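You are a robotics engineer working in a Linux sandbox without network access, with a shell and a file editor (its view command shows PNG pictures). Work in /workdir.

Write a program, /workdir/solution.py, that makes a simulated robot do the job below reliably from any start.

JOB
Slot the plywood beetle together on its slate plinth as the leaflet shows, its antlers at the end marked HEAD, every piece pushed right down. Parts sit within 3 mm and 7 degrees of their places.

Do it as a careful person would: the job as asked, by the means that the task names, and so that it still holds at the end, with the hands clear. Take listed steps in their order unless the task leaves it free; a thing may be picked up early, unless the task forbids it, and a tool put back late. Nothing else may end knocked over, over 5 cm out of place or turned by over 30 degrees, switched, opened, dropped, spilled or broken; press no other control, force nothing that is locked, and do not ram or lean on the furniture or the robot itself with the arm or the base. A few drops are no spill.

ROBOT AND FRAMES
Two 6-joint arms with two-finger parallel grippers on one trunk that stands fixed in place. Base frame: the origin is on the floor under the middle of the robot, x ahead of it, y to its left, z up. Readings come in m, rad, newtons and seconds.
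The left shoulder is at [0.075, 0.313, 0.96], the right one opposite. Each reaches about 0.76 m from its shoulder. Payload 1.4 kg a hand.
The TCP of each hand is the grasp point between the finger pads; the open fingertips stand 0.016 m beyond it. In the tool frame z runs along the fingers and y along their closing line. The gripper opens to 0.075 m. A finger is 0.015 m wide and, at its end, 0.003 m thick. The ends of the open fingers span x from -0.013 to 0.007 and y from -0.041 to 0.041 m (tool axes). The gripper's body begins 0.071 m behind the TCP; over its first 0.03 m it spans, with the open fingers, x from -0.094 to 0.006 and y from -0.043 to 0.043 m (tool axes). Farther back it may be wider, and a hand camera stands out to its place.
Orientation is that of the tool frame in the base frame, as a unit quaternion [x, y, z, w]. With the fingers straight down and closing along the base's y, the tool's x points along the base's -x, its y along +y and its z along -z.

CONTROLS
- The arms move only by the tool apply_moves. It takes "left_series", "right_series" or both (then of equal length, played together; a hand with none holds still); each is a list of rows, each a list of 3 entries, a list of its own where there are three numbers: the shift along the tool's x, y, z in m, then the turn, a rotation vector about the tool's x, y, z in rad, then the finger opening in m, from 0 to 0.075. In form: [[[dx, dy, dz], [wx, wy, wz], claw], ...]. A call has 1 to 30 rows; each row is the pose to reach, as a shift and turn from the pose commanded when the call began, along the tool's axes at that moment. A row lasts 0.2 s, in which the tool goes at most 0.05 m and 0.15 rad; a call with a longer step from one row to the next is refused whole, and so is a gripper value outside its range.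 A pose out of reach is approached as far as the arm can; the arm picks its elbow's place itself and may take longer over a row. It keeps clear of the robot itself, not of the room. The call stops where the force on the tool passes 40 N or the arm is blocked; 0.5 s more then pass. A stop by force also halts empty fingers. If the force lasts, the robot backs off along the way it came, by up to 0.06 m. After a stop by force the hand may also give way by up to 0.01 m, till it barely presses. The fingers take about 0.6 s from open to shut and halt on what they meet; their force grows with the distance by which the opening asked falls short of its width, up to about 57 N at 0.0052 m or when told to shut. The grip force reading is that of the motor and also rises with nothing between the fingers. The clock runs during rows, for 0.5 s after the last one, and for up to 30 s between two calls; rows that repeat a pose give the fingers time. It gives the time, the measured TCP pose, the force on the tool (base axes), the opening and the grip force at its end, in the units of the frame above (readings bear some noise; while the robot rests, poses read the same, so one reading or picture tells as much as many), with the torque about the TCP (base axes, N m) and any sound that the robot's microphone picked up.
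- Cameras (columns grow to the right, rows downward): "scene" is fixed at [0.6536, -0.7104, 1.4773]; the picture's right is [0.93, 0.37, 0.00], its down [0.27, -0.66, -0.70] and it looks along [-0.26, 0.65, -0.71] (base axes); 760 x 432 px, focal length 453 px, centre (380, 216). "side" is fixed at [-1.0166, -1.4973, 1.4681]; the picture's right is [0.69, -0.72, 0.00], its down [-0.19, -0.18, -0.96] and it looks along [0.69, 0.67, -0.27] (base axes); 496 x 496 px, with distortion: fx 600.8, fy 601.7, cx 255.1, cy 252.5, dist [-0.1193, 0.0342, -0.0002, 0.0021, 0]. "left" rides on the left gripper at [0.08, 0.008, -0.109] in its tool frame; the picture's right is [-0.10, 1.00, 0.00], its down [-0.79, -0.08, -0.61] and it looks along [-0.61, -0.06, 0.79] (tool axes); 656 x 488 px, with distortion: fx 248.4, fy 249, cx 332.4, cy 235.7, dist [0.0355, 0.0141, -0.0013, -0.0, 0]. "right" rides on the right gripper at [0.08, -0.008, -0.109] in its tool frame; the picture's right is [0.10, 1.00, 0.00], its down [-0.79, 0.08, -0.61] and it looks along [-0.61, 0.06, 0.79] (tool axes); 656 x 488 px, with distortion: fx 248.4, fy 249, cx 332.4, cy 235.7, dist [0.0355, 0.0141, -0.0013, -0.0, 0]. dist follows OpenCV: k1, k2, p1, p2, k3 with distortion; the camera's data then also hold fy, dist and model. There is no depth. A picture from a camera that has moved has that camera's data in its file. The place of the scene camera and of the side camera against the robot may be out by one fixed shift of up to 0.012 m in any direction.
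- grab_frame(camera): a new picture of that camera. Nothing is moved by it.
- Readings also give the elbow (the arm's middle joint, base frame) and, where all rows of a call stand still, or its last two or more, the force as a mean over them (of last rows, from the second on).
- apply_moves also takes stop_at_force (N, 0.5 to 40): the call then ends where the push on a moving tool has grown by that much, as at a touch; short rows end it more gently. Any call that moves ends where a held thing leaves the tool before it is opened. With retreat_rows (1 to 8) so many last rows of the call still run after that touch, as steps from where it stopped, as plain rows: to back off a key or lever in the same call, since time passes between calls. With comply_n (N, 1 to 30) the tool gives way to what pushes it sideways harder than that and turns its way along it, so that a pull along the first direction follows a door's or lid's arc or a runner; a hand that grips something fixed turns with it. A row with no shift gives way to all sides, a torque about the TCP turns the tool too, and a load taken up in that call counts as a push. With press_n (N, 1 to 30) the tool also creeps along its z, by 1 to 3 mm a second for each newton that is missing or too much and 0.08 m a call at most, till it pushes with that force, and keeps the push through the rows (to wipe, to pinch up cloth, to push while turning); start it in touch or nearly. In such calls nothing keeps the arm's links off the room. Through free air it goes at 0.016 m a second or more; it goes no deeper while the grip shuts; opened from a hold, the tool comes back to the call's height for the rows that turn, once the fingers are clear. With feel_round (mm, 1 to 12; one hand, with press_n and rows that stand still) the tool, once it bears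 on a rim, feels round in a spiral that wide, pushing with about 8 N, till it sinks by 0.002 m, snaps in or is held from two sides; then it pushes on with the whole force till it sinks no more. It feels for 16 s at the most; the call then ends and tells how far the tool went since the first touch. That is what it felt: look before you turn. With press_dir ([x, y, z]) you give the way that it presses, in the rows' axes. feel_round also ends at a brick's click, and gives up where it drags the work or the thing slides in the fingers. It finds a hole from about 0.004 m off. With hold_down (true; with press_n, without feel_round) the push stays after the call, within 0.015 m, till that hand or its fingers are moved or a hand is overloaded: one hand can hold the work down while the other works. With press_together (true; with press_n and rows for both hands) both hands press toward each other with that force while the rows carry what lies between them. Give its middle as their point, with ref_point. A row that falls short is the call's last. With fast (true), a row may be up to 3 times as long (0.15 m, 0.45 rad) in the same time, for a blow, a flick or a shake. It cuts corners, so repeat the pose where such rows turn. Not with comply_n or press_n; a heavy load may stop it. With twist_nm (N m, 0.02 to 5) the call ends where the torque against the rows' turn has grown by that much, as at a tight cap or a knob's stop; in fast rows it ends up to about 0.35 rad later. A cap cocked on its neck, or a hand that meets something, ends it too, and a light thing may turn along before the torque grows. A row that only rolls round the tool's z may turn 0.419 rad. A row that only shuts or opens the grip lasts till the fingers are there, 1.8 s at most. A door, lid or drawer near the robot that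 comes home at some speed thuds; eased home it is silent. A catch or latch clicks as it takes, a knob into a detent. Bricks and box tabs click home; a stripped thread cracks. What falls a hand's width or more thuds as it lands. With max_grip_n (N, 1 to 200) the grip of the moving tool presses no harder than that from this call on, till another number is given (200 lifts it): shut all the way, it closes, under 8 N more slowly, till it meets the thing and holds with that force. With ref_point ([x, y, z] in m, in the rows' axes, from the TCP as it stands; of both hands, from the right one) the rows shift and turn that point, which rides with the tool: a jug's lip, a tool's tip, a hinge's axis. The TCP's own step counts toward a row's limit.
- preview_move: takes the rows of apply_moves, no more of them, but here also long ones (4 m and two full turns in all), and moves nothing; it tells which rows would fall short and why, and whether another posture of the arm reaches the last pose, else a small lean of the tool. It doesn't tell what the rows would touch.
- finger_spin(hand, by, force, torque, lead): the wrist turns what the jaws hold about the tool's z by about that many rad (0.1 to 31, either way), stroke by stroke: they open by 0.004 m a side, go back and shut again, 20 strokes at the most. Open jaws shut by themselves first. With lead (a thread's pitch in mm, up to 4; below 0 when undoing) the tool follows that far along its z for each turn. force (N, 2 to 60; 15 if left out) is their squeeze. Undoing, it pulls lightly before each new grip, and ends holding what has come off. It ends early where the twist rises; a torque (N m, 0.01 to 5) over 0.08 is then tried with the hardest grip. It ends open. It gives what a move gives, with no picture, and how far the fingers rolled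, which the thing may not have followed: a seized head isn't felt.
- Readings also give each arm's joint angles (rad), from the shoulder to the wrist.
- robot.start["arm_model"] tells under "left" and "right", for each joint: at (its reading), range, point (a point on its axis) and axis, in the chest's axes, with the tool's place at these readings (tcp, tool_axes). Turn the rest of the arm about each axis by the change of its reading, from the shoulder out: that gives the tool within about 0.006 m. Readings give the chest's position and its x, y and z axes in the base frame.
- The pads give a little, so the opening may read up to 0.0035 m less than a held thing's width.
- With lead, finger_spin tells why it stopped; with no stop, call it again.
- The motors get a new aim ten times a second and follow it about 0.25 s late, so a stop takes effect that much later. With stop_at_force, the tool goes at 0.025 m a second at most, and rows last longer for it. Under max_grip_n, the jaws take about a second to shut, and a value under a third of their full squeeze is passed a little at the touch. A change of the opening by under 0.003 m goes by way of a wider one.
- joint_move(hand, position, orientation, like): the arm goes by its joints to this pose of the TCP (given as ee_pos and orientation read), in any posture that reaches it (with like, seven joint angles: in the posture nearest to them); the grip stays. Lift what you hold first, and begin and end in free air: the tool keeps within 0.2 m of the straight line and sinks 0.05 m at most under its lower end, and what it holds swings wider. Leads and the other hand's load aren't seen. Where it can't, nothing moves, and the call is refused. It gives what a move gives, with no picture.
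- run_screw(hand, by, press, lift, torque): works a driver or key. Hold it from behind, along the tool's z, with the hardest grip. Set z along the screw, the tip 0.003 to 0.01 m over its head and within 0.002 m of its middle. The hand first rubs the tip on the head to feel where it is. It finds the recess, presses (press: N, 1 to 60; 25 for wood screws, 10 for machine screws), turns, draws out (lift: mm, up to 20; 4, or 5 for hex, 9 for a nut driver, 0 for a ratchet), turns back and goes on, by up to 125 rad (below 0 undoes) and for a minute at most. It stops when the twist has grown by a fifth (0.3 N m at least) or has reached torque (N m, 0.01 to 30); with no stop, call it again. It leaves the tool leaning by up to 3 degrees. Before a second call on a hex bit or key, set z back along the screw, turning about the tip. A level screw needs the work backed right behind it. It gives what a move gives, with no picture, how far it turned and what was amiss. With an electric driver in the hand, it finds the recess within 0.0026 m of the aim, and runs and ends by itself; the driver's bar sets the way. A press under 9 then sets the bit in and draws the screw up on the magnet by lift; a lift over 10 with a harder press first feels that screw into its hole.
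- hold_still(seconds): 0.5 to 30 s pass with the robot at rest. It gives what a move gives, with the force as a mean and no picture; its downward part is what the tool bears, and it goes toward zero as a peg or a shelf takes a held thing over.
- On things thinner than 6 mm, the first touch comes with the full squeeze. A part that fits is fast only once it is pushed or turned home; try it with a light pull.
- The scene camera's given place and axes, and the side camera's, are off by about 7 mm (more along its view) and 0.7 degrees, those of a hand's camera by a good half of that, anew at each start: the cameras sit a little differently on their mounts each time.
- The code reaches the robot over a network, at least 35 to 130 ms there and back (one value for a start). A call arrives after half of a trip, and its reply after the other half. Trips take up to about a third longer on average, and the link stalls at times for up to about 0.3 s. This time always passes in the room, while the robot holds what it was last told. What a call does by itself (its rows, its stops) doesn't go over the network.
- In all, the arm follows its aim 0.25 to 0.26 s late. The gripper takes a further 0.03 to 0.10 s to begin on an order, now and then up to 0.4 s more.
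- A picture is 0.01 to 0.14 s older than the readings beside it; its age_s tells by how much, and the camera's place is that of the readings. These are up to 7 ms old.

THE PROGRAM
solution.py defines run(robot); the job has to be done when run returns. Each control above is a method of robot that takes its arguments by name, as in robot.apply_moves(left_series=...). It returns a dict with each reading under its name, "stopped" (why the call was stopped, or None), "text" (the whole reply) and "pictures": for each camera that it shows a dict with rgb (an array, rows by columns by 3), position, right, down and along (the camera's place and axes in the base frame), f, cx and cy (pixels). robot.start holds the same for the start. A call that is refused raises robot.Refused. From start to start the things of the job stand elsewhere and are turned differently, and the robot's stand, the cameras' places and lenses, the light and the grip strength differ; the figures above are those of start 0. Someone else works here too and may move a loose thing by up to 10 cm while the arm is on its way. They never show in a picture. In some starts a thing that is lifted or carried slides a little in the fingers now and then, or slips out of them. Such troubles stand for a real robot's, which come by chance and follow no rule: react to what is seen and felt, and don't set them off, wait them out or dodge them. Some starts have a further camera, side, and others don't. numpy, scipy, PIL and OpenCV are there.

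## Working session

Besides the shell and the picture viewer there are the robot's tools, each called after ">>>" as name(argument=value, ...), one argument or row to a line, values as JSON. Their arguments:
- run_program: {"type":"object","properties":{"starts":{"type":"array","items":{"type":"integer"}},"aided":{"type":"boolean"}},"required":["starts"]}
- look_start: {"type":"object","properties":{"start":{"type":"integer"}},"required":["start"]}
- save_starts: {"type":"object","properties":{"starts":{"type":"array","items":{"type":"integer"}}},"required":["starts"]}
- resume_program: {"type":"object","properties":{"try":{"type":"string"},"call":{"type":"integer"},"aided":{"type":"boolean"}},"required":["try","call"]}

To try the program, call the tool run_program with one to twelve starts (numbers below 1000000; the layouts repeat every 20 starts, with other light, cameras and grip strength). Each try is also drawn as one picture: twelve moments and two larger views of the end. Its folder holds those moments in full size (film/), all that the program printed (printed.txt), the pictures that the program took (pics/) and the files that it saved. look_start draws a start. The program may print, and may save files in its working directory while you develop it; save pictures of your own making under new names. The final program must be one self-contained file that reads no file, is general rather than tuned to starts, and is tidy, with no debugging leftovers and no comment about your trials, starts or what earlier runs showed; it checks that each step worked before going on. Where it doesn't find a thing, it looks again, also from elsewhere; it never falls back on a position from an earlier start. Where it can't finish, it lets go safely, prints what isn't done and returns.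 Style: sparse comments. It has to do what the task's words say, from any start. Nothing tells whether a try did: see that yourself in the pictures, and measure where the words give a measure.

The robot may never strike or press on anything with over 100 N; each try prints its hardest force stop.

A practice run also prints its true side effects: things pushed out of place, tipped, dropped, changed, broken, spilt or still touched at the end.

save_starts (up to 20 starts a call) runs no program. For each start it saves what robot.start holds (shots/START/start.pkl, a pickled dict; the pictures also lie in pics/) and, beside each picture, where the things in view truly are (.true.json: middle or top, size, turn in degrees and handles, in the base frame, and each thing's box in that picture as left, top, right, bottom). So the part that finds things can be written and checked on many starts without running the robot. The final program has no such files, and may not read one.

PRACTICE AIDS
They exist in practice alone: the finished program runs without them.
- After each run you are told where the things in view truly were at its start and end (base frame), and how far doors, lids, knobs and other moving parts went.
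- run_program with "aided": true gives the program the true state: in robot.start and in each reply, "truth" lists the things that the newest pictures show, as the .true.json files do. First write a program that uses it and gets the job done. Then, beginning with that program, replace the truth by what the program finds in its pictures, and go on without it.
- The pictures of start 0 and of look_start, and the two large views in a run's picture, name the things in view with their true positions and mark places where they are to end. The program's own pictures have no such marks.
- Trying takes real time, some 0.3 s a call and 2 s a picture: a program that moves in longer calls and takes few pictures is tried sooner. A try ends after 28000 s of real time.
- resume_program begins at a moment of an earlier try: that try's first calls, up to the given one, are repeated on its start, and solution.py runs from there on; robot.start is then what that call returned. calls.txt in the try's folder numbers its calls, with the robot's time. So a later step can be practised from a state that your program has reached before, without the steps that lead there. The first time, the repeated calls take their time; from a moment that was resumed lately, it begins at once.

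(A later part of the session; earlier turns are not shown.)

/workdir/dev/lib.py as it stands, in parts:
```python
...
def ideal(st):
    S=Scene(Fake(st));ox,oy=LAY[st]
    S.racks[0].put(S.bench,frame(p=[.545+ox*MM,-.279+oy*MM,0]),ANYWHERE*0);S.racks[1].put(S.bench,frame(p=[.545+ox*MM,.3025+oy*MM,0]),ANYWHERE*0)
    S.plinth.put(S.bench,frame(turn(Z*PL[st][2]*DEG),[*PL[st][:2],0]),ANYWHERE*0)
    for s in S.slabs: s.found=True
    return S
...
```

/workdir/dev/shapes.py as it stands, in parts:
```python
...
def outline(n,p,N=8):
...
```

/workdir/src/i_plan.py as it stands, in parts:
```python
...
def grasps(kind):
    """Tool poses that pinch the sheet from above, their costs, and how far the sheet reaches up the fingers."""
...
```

View /workdir/start0/pics/000_scene.png

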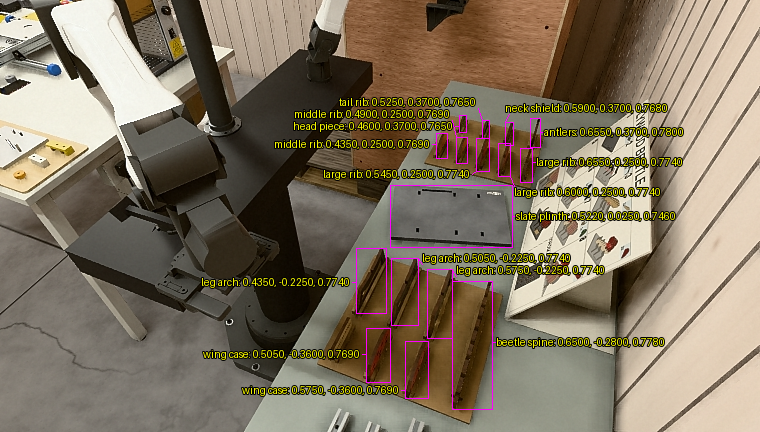

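```bash
cd /workdir; ls runs/022_start120 | head -50; ls runs/020_start103 | grep -v '^k' ; dev/sm 021; dev/sm 020; grep -h '=====' runs/021*/log.txt | grep -v 'lean 0 ' | cut -c1-150
```

```text
calls.txt
film
film.png
k001.pkl
k002.pkl
k003.pkl
log.txt
pics
printed.txt
solution.py
c00.pkl
c01.pkl
c02.pkl
c03.pkl
c04.pkl
c05.pkl
c06.pkl
c07.pkl
c08.pkl
c09.pkl
c10.pkl
c11.pkl
c12.pkl
c13.pkl
c14.pkl
c15.pkl
c16.pkl
calls.txt
film
film.png
log.txt
pics
printed.txt
solution.py
== 021_start100  450 s  3 call 133 cpu 43
leg/3 p1 w0 R R | leg/9 p1 w1 R | leg/3 p1 w5 | spine/15 p0 w0 R | 
 170 !! apply_moves 47 stopped in row 4 (left hand): the arm was blocked; the commanded pose is now the measured one stopped in row 4 (left hand): the arm was blocked; the commanded pose is now the me
 174 !! apply_moves 48 stopped in row 7 (left hand): the arm was blocked; the commanded pose is now the measured one stopped in row 7 (left hand): the arm was blocked; the commanded pose is now the me
 179 !! apply_moves 49 stopped in row 7 (left hand): the arm was blocked; the commanded pose is now the measured one stopped in row 7 (left hand): the arm was blocked; the commanded pose is now the me
 183 !! apply_moves 50 stopped in row 7 (left hand): the arm was blocked; the commanded pose is now the measured one stopped in row 7 (left hand): the arm was blocked; the commanded pose is now the me
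 188 !! apply_moves 51 stopped in row 7 (left hand): the arm was blocked; the commanded pose is now the measured one stopped in row 7 (left hand): the arm was blocked; the commanded pose is now the me
== 021_start107 1316 s  16 call 492 cpu 93
leg p1 w0 | leg p2 w0 | leg p1 w2 | spine/3 p1 w0 | large p1 w0 | large p1 w0 | large/6 p1 w0 | middle p1 w0 | middle p1 w0 | neck p1 w0 | tail p1 w0 | antlers/6 p1 w0 | head p1 w0 | wing p4 w3 R R R R | wing p1 w0 R | name(relay) p0 w0 | name p1 w5 | 
 399 !! apply_moves 138 None right hand out of reach, approached as far as the arm can: row 2 (row 2: the arm would meet the other arm; short by 0.034 m and 0.105 rad)
 401 !! apply_moves 140 None right hand out of reach, approached as far as the arm can: row 2 (row 2: the arm would meet the other arm; short by 0.038 m and 0.122 rad)
 402 !! apply_moves 141 None left hand out of reach, approached as far as the arm can: row 1 (row 1: the arm would meet the other arm; short by 0.016 m and 0.052 rad)
1217 !! apply_moves 453 None right hand out of reach, approached as far as the arm can: row 4 (row 4: the arm would meet the other arm; short by 0.007 m and 0.0 rad)
1223 !! apply_moves 457 None right hand out of reach, approached as far as the arm can: row 1 (row 1: the arm would meet the other arm; short by 0.037 m and 0.017 rad)
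== 021_start116 1223 s  10 call 384 cpu 69
leg p1 w0 | leg p4 w8 R | leg p3 w3 | spine/6 p4 w1 | large p4 w5 R | large p1 w1 | large/6 p1 w0 R | middle p1 w0 | middle p1 w0 | neck p4 w0 R R | tail p14 w0 | 
 191 !! apply_moves 46 stopped in row 4 (right hand): the arm was blocked; the commanded pose is now the measured one stopped in row 4 (right hand): the arm was blocked; the commanded pose is now the 
1109 !! apply_moves 401 None left hand out of reach, approached as far as the arm can: row 5 (row 5: the arm would meet the other arm; short by 0.007 m and 0.0 rad)
1117 !! apply_moves 406 None left hand out of reach, approached as far as the arm can: row 3 (row 3: the arm would meet the other arm; short by 0.005 m and 0.017 rad)
1124 !! apply_moves 411 None left hand out of reach, approached as far as the arm can: row 3 (row 3: the arm would meet the other arm; short by 0.012 m and 0.017 rad)
1130 !! apply_moves 416 None left hand out of reach, approached as far as the arm can: row 3 (row 3: the arm would meet the other arm; short by 0.006 m and 0.017 rad)
== 021_start121 1031 s  11 call 343 cpu 80
leg p4 w3 R R R R R | leg p1 w1 R | leg/3 p1 w1 R | spine/18 p1 w0 | large p2 w0 | large/3 p1 w0 | large/15 p3 w0 R R R | middle p2 w0 | middle p1 w0 R | neck/6 p1 w0 | tail p1 w0 | antlers(relay)/15 p0 w0 R | antlers p0 w0 | 
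 249 !! apply_moves 63 stopped in row 4 (right hand): the arm was blocked; the commanded pose is now the measured one stopped in row 4 (right hand): the arm was blocked; the commanded pose is now the 
 253 !! apply_moves 64 stopped in row 4 (right hand): the arm was blocked; the commanded pose is now the measured one stopped in row 4 (right hand): the arm was blocked; the commanded pose is now the 
1006 !! apply_moves 362 None heard: thud
1027 END Stuck('the antlers is not where it was')
== 021_start132  504 s  3 call 149 cpu 40
leg p2 w8 | leg/3 p1 w2 | leg/3 p3 w5 R | spine/15 p0 w0 R R | 
 231 !! apply_moves 60 stopped in row 4 (left hand): the arm was blocked; the commanded pose is now the measured one stopped in row 4 (left hand): the arm was blocked; the commanded pose is now the me
 235 !! apply_moves 61 stopped in row 5 (left hand): the arm was blocked; the commanded pose is now the measured one stopped in row 5 (left hand): the arm was blocked; the commanded pose is now the me
 239 !! apply_moves 62 stopped in row 7 (left hand): the arm was blocked; the commanded pose is now the measured one stopped in row 7 (left hand): the arm was blocked; the commanded pose is now the me
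 244 !! apply_moves 63 stopped in row 7 (left hand): the arm was blocked; the commanded pose is now the measured one stopped in row 7 (left hand): the arm was blocked; the commanded pose is now the me
 249 !! apply_moves 64 stopped in row 7 (left hand): the arm was blocked; the commanded pose is now the measured one stopped in row 7 (left hand): the arm was blocked; the commanded pose is now the me
== 021_start139  712 s  6 call 255 cpu 48
leg p1 w0 | leg/9 p2 w1 | leg/3 p2 w3 | spine/15 p6 w1 | large p2 w0 | large/3 p1 w0 | large/15 p0 w0 R R | 
 167 !! apply_moves 47 stopped in row 4 (left hand): the arm was blocked; the commanded pose is now the measured one stopped in row 4 (left hand): the arm was blocked; the commanded pose is now the me
 171 !! apply_moves 48 stopped in row 7 (left hand): the arm was blocked; the commanded pose is now the measured one stopped in row 7 (left hand): the arm was blocked; the commanded pose is now the me
 176 !! apply_moves 49 stopped in row 7 (left hand): the arm was blocked; the commanded pose is now the measured one stopped in row 7 (left hand): the arm was blocked; the commanded pose is now the me
 181 !! apply_moves 50 stopped in row 7 (left hand): the arm was blocked; the commanded pose is now the measured one stopped in row 7 (left hand): the arm was blocked; the commanded pose is now the me
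 185 !! apply_moves 51 stopped in row 7 (left hand): the arm was blocked; the commanded pose is now the measured one stopped in row 7 (left hand): the arm was blocked; the commanded pose is now the me
== 020_start103 1460 s  16 call 498 cpu 84
leg p1 w1 | leg p2 w3 | leg p1 w0 | spine p1 w1 | large p1 w0 | large p1 w0 | large p1 w0 | middle p1 w0 | middle p1 w0 | neck p1 w0 R | tail p5 w0 R | antlers p1 w0 | head p1 w0 | wing p4 w5 R R R | wing p2 w2 R R | name p2 w6 | 
== 020_start104 1149 s  16 call 412 cpu 69
leg p1 w3 | leg p1 w1 R | leg p1 w2 | spine p1 w0 | large p1 w0 | large p1 w0 | large p1 w0 | middle p1 w0 | middle p1 w0 | neck p1 w0 R | tail p1 w0 | antlers p1 w0 | head p1 w0 | wing p1 w2 R | wing p1 w0 | name p1 w0 | 
== 020_start80  511 s  3 call 103 cpu 35
leg p1 w3 | leg/6 p2 w0 | leg/3 p1 w1 | spine/15 p14 w0 R | 
 373 !! apply_moves 114 stopped in row 4 (right hand): the force on the tool passed its limit at 40 N (the readings are from after the stop); the commanded pose is now the measured one stops so far: 1
 384 !! apply_moves 115 None stops so far: 1, the hardest at 40 N
 386 !! hold_still 116 None stops so far: 1, the hardest at 40 N
 390 !! hold_still 118 None stops so far: 1, the hardest at 40 N
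 397 !! apply_moves 120 None right hand out of reach, approached as far as the arm can: row 13 (row 13: the arm would meet the other arm; short by 0.006 m and 0.017 rad) stops so far: 1, the hardest a
== 020_start87 1164 s  11 call 289 cpu 53
leg p1 w2 | leg p1 w1 | leg p1 w0 | spine/3 p1 w0 | large p1 w0 | large p1 w0 | large/6 p1 w0 | middle p1 w0 | middle p1 w0 | neck p1 w0 | tail p1 w0 | antlers(relay)/6 p0 w0 | antlers p14 w0 R R R | 
 939 !! apply_moves 327 stopped in row 11 (right hand): the force on the tool passed its limit at 40 N (the readings are from after the stop); the commanded pose is now the measured one stops so far: 
 942 !! hold_still 328 None stops so far: 1, the hardest at 40 N
 945 !! hold_still 330 None stops so far: 1, the hardest at 40 N
 957 !! apply_moves 332 None stops so far: 1, the hardest at 40 N
 960 !! apply_moves 333 None stops so far: 1, the hardest at 40 N
== 020_start88  909 s  10 call 287 cpu 57
leg p1 w3 R R | leg p1 w3 | leg p1 w2 | spine/6 p1 w0 | large p1 w0 | large p1 w0 | large/9 p3 w0 | middle p1 w0 | middle/3 p1 w0 | neck p1 w0 | tail(relay) p0 w0 | tail p0 w0 | 
 892 !! apply_moves 309 None left hand out of reach, approached as far as the arm can: row 4 (row 4: the arm would meet the other arm; short by 0.031 m and 0.07 rad)
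 894 !! apply_moves 310 None right hand out of reach, approached as far as the arm can: row 3 (row 3: the arm would meet the other arm; short by 0.029 m and 0.052 rad)
 898 !! apply_moves 313 None right hand out of reach, approached as far as the arm can: row 1 (row 1: the arm would meet the other arm; short by 0.011 m and 0.017 rad)
 899 !! apply_moves 314 None right hand out of reach, approached as far as the arm can: row 1 (row 1: the arm would meet the other arm; short by 0.009 m and 0.017 rad)
 901 !! apply_moves 315 None right hand out of reach, approached as far as the arm can: row 1 (row 1: the arm would meet the other arm; short by 0.008 m and 0.017 rad)
== 020_start92  438 s  3 call 125 cpu 42
leg/3 p6 w4 R R R | leg/3 p1 w2 | leg/3 p1 w1 | spine/18 p0 w0 R R R | 
 422 !! apply_moves 134 stopped in row 1 (right hand): the held thing left the tool; the commanded pose is now the measured one stopped in row 1 (right hand): the held thing left the tool; the command
 430 END Slipped(<lib.Hand object at 0x7fa4780e96d0>)
  93 ===== leg arch left True cost 3.7 lean 3 tilt 42 [-28.    0.   46.1]
 231 ===== leg arch left True cost 9.8 lean 9 tilt 48 [-36.    0.   51.2]
 308 ===== leg arch right True cost 1.0 lean 3 tilt 0 [ 6.  0. 47.]
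 408 ===== spine right True cost 14.0 lean 15 tilt -18 [13.8  0.  55.4]
 329 ===== spine right True cost 2.6 lean 3 tilt -18 [22.2  0.  35.9]
 510 ===== large rib left True cost 1.8 lean 6 tilt -6 [-13.2   0.   46.6]
 798 ===== antlers left True cost 3.5 lean 6 tilt -24 [-22.9   0.   41.9]
 475 ===== spine right True cost 2.6 lean 6 tilt 0 [10.  0. 54.]
 785 ===== large rib left True cost 2.0 lean 6 tilt 12 [-19.6   0.   43.9]
 361 ===== leg arch right True cost 2.0 lean 3 tilt -24 [14.4  0.  47.2]
 427 ===== spine right True cost 17.5 lean 18 tilt 30 [-16.8   0.   49.2]
 557 ===== large rib left True cost 1.3 lean 3 tilt 18 [-20.2   0.   42.8]
 610 ===== large rib left True cost 11.3 lean 15 tilt 18 [-18.3   0.   49.8]
 848 ===== neck shield left True cost 5.7 lean 6 tilt -42 [19.   0.  42.1]
 953 ===== antlers left False cost 22.6 lean 15 tilt -18 [-25.1   0.   58.6]
 291 ===== leg arch left True cost 4.8 lean 3 tilt 48 [-32.2   0.   47.9]
 365 ===== leg arch right True cost 1.6 lean 3 tilt -18 [13.2  0.  47.2]
 472 ===== spine right True cost 17.5 lean 15 tilt -36 [18.9  0.  56.7]
 221 ===== leg arch left True cost 10.0 lean 9 tilt 42 [-51.7   0.   54.4]
 307 ===== leg arch right True cost 1.1 lean 3 tilt 6 [-6.9  0.  46.5]
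 417 ===== spine right True cost 13.1 lean 15 tilt -24 [14.8  0.  60.2]
 614 ===== large rib left True cost 1.6 lean 3 tilt -6 [-13.2   0.   46.6]
 681 ===== large rib left True cost 11.9 lean 15 tilt -6 [-13.2   0.   46.6]
```

```bash
cd /workdir; grep -h 'grasp miss' runs/021*/log.txt runs/022*/log.txt | cut -c1-70 | awk 'NR%2==0' | head -50; cat > dev/q1.py <<'E'
from lib import *
S=ideal(0);c=S.hands[0].chain
print(c.upper,c.fore,c.link,c.wrist,c.out,c.root);print(c.limits)
for n,k in KINDS.items():
    m=cv2.moments(k.outline.astype(np.float32));print(n,m['m00'],m['m10']/m['m00'],m['m01']/m['m00'],len(grasps(k)[0]))
E
cd dev; python q1.py
```

```text
 242 grasp miss [-0.  -3.2  5.7] [-0.6  1.7  1.1  0.   0.   0. ]
 246 grasp miss [-0.4  0.5  0.9] [1.9 0.  2.7 0.  0.  0. ]
 319 grasp miss [-0.8 -0.1 -2.7] [ 1.3 -0.8 -4.9  0.   0.   0. ]
 416 grasp miss [ 1.9  0.7 -4.8] [-1.2 -1.4 -5.   0.   0.   1. ]
 419 grasp miss [ 0.3  1.  -5. ] [ 0.1 -0.1 -5.   0.   0.   1. ]
 205 grasp miss [-0.6 -1.3 -2.2] [0. 0. 0. 0. 0. 0.]
 341 grasp miss [-1.1  0.5 -1.1] [-0.9 -0.5 -1.1  0.   0.   3.3]
 466 grasp miss [-0.3  0.3 -0.9] [-1.4  0.1  0.1  0.   0.   0. ]
 569 grasp miss [-0.1  1.1 -0.6] [-1.9  0.4 -0.2  0.   0.   0. ]
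 697 grasp miss [ 1.6 -0.3  2.1] [-1.9  0.9 -0.8  0.   0.   0. ]
 810 grasp miss [ 0.3 -0.9  1.5] [-1.   0.4 -0.3  0.   0.   0. ]
 934 grasp miss [ 0.2 -0.6  2.4] [-1.8  0.9 -1.9  0.   0.   3.3]
1107 grasp miss [-0.8  0.9 -2. ] [ 0.2 -1.2 -0.8  0.   0.   0.3]
1238 grasp miss [-0.2  0.3 -0.7] [-1.  -0.5  0.7  0.   0.   0. ]
 250 grasp miss [0.1 0.  1.6] [-1.2 -0.2 -2.   0.   0.   0. ]
 483 grasp miss [ 2.8 -0.8  1.6] [-1.8  1.4 -0.8  0.   0.   1.1]
 487 grasp miss [ 1.1 -0.7  3.5] [-1.4  1.2 -3.2  0.   0.   1.1]
 720 grasp miss [-1.4  1.4  0.7] [ 1.  -0.1 -1.6  0.   0.  -2.4]
 794 grasp miss [-1.7 -1.4 -4.1] [-1.5  2.3 -5.   0.   0.  -2.4]
 854 grasp miss [0.1 1.4 2.6] [-2.2  2.2 -5.   0.   0.  -2.4]
 901 grasp miss [-1.   1.2 -0.3] [-0.5  2.3 -3.1  0.   0.  -2.4]
 954 grasp miss [0.2 0.2 0.9] [-0.2  2.  -0.1  0.   0.  -2.4]
1077 grasp miss [-0.9 -0.3 -1.4] [-0.8  2.8 -0.6  0.   0.  -9.7]
 298 grasp miss [-3.7 -1.9  0. ] [ 2.8  1.2 -0.5  0.   0.   0.3]
 371 grasp miss [1.5 0.6 1.2] [-1.9  0.4 -0.8  0.   0.   2.3]
 497 grasp miss [-3.6  5.5 -6.2] [0. 0. 0. 0. 0. 0.]
 564 grasp miss [-2.3  2.6 -6.8] [-2.2  2.9 -3.8  0.   0.   4.7]
 618 grasp miss [ -2.8  -0.  -13.7] [-4.1  4.7 -4.1  0.   0.   4.7]
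 736 grasp miss [-1.4  1.4  1.3] [-2.8  2.5 -5.   0.   0.   5.9]
 855 grasp miss [ 0.3  0.6 -0.8] [-4.1  3.3 -4.5  0.   0.   6.3]
 963 grasp miss [1.8 0.5 1.8] [-3.6  4.2 -3.6  0.   0.   6.3]
 111 grasp miss [-0.4 -0.2  0.3] [0. 0. 0. 0. 0. 0.]
 374 grasp miss [-6.1 -2.1 -0.8] [0. 0. 0. 0. 0. 0.]
 480 grasp miss [-1.4 -3.4 -1.4] [-2.8  0.9  1.3  0.   0.  -8.7]
 103 grasp miss [-0.   0.5 -0.6] [0. 0. 0. 0. 0. 0.]
 237 grasp miss [ 0.7 -0.   0.4] [2.1 0.3 2.2 0.  0.  0. ]
 321 grasp miss [-1.  -1.6 -1.6] [ 1.  -5.  -4.9  0.   0.   0. ]
 426 grasp miss [ 3.5 -4.4  0.9] [-1.2 -5.  -5.   0.   0.  -4.8]
 551 grasp miss [-1.6 -0.2 -3.3] [0.5 0.  2.4 0.  0.  1.2]
 625 grasp miss [-2.3 -0.1 -3.9] [-0.   1.1 -1.7  0.   0.   1.2]
 690 grasp miss [-2.5  0.1 -4. ] [-0.5  0.3 -3.3  0.   0.   1.2]
 695 grasp miss [ 1.8  0.9 -1. ] [-4.6  0.5 -5.   0.   0.   1.2]
 187 grasp miss [-0.5 -0.2  1. ] [0. 0. 0. 0. 0. 0.]
 221 grasp miss [-0.1  0.4  0.1] [-1.2  0.3 -2.5  0.   0.   0. ]
 137 grasp miss [1.5 2.1 5.4] [0. 0. 0. 0. 0. 0.]
 171 grasp miss [-0.5 -2.5 -2. ] [-0.1  2.4  4.   0.   0.   0. ]
 176 grasp miss [ 0.1 -0.8 -1.9] [-1.8  0.5  0.   0.   0.   0. ]
 141 grasp miss [0.2 5.3 2.1] [0. 0. 0. 0. 0. 0.]
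 146 grasp miss [ 0.2 -0.1  0.7] [0.9 4.6 4.5 0.  0.  0. ]
 189 grasp miss [-1.   0.6 -0.8] [-0.3  5.   1.7  0.   0.   0. ]
0.2640313238992676 0.252247715549616 0.07395905138990698 [-0.04  0.   -0.17] 0.020012496096189523 [0.06 0.3  0.96]
[[-3.02  2.58]
 [-3.11  0.49]
 [ 0.03  2.81]
 [-1.3   1.78]
 [-1.54  1.54]
 [-2.06  2.06]]
leg arch 2999.3200079727176 0.0 35.30299130206896 1934
spine 11699.579735345842 2.4138384055605724 26.579680614053178 2320
large rib 4395.791316381936 -4.078756339545799e-15 23.63414907830773 2376
middle rib 2968.96722281264 -3.2069308768472694e-16 20.770717092146025 2252
neck shield 2549.1224590339334 5.779212111165443e-16 19.98132130062342 1996
tail rib 1527.6035993046953 1.7054970056626867e-16 17.224670157124503 1328
antlers 2302.24000087738 -4.135655993969699e-16 29.226652295616795 718
head piece 1401.9602334167594 -3.0409253507644017e-17 17.294962639749297 1184
wing case 3588.720033149719 -2.54751455922926e-16 21.765133576659323 2646
name plate 2641.4400024032593 -3.1562461228218564e-16 18.91088495510541 2036
```

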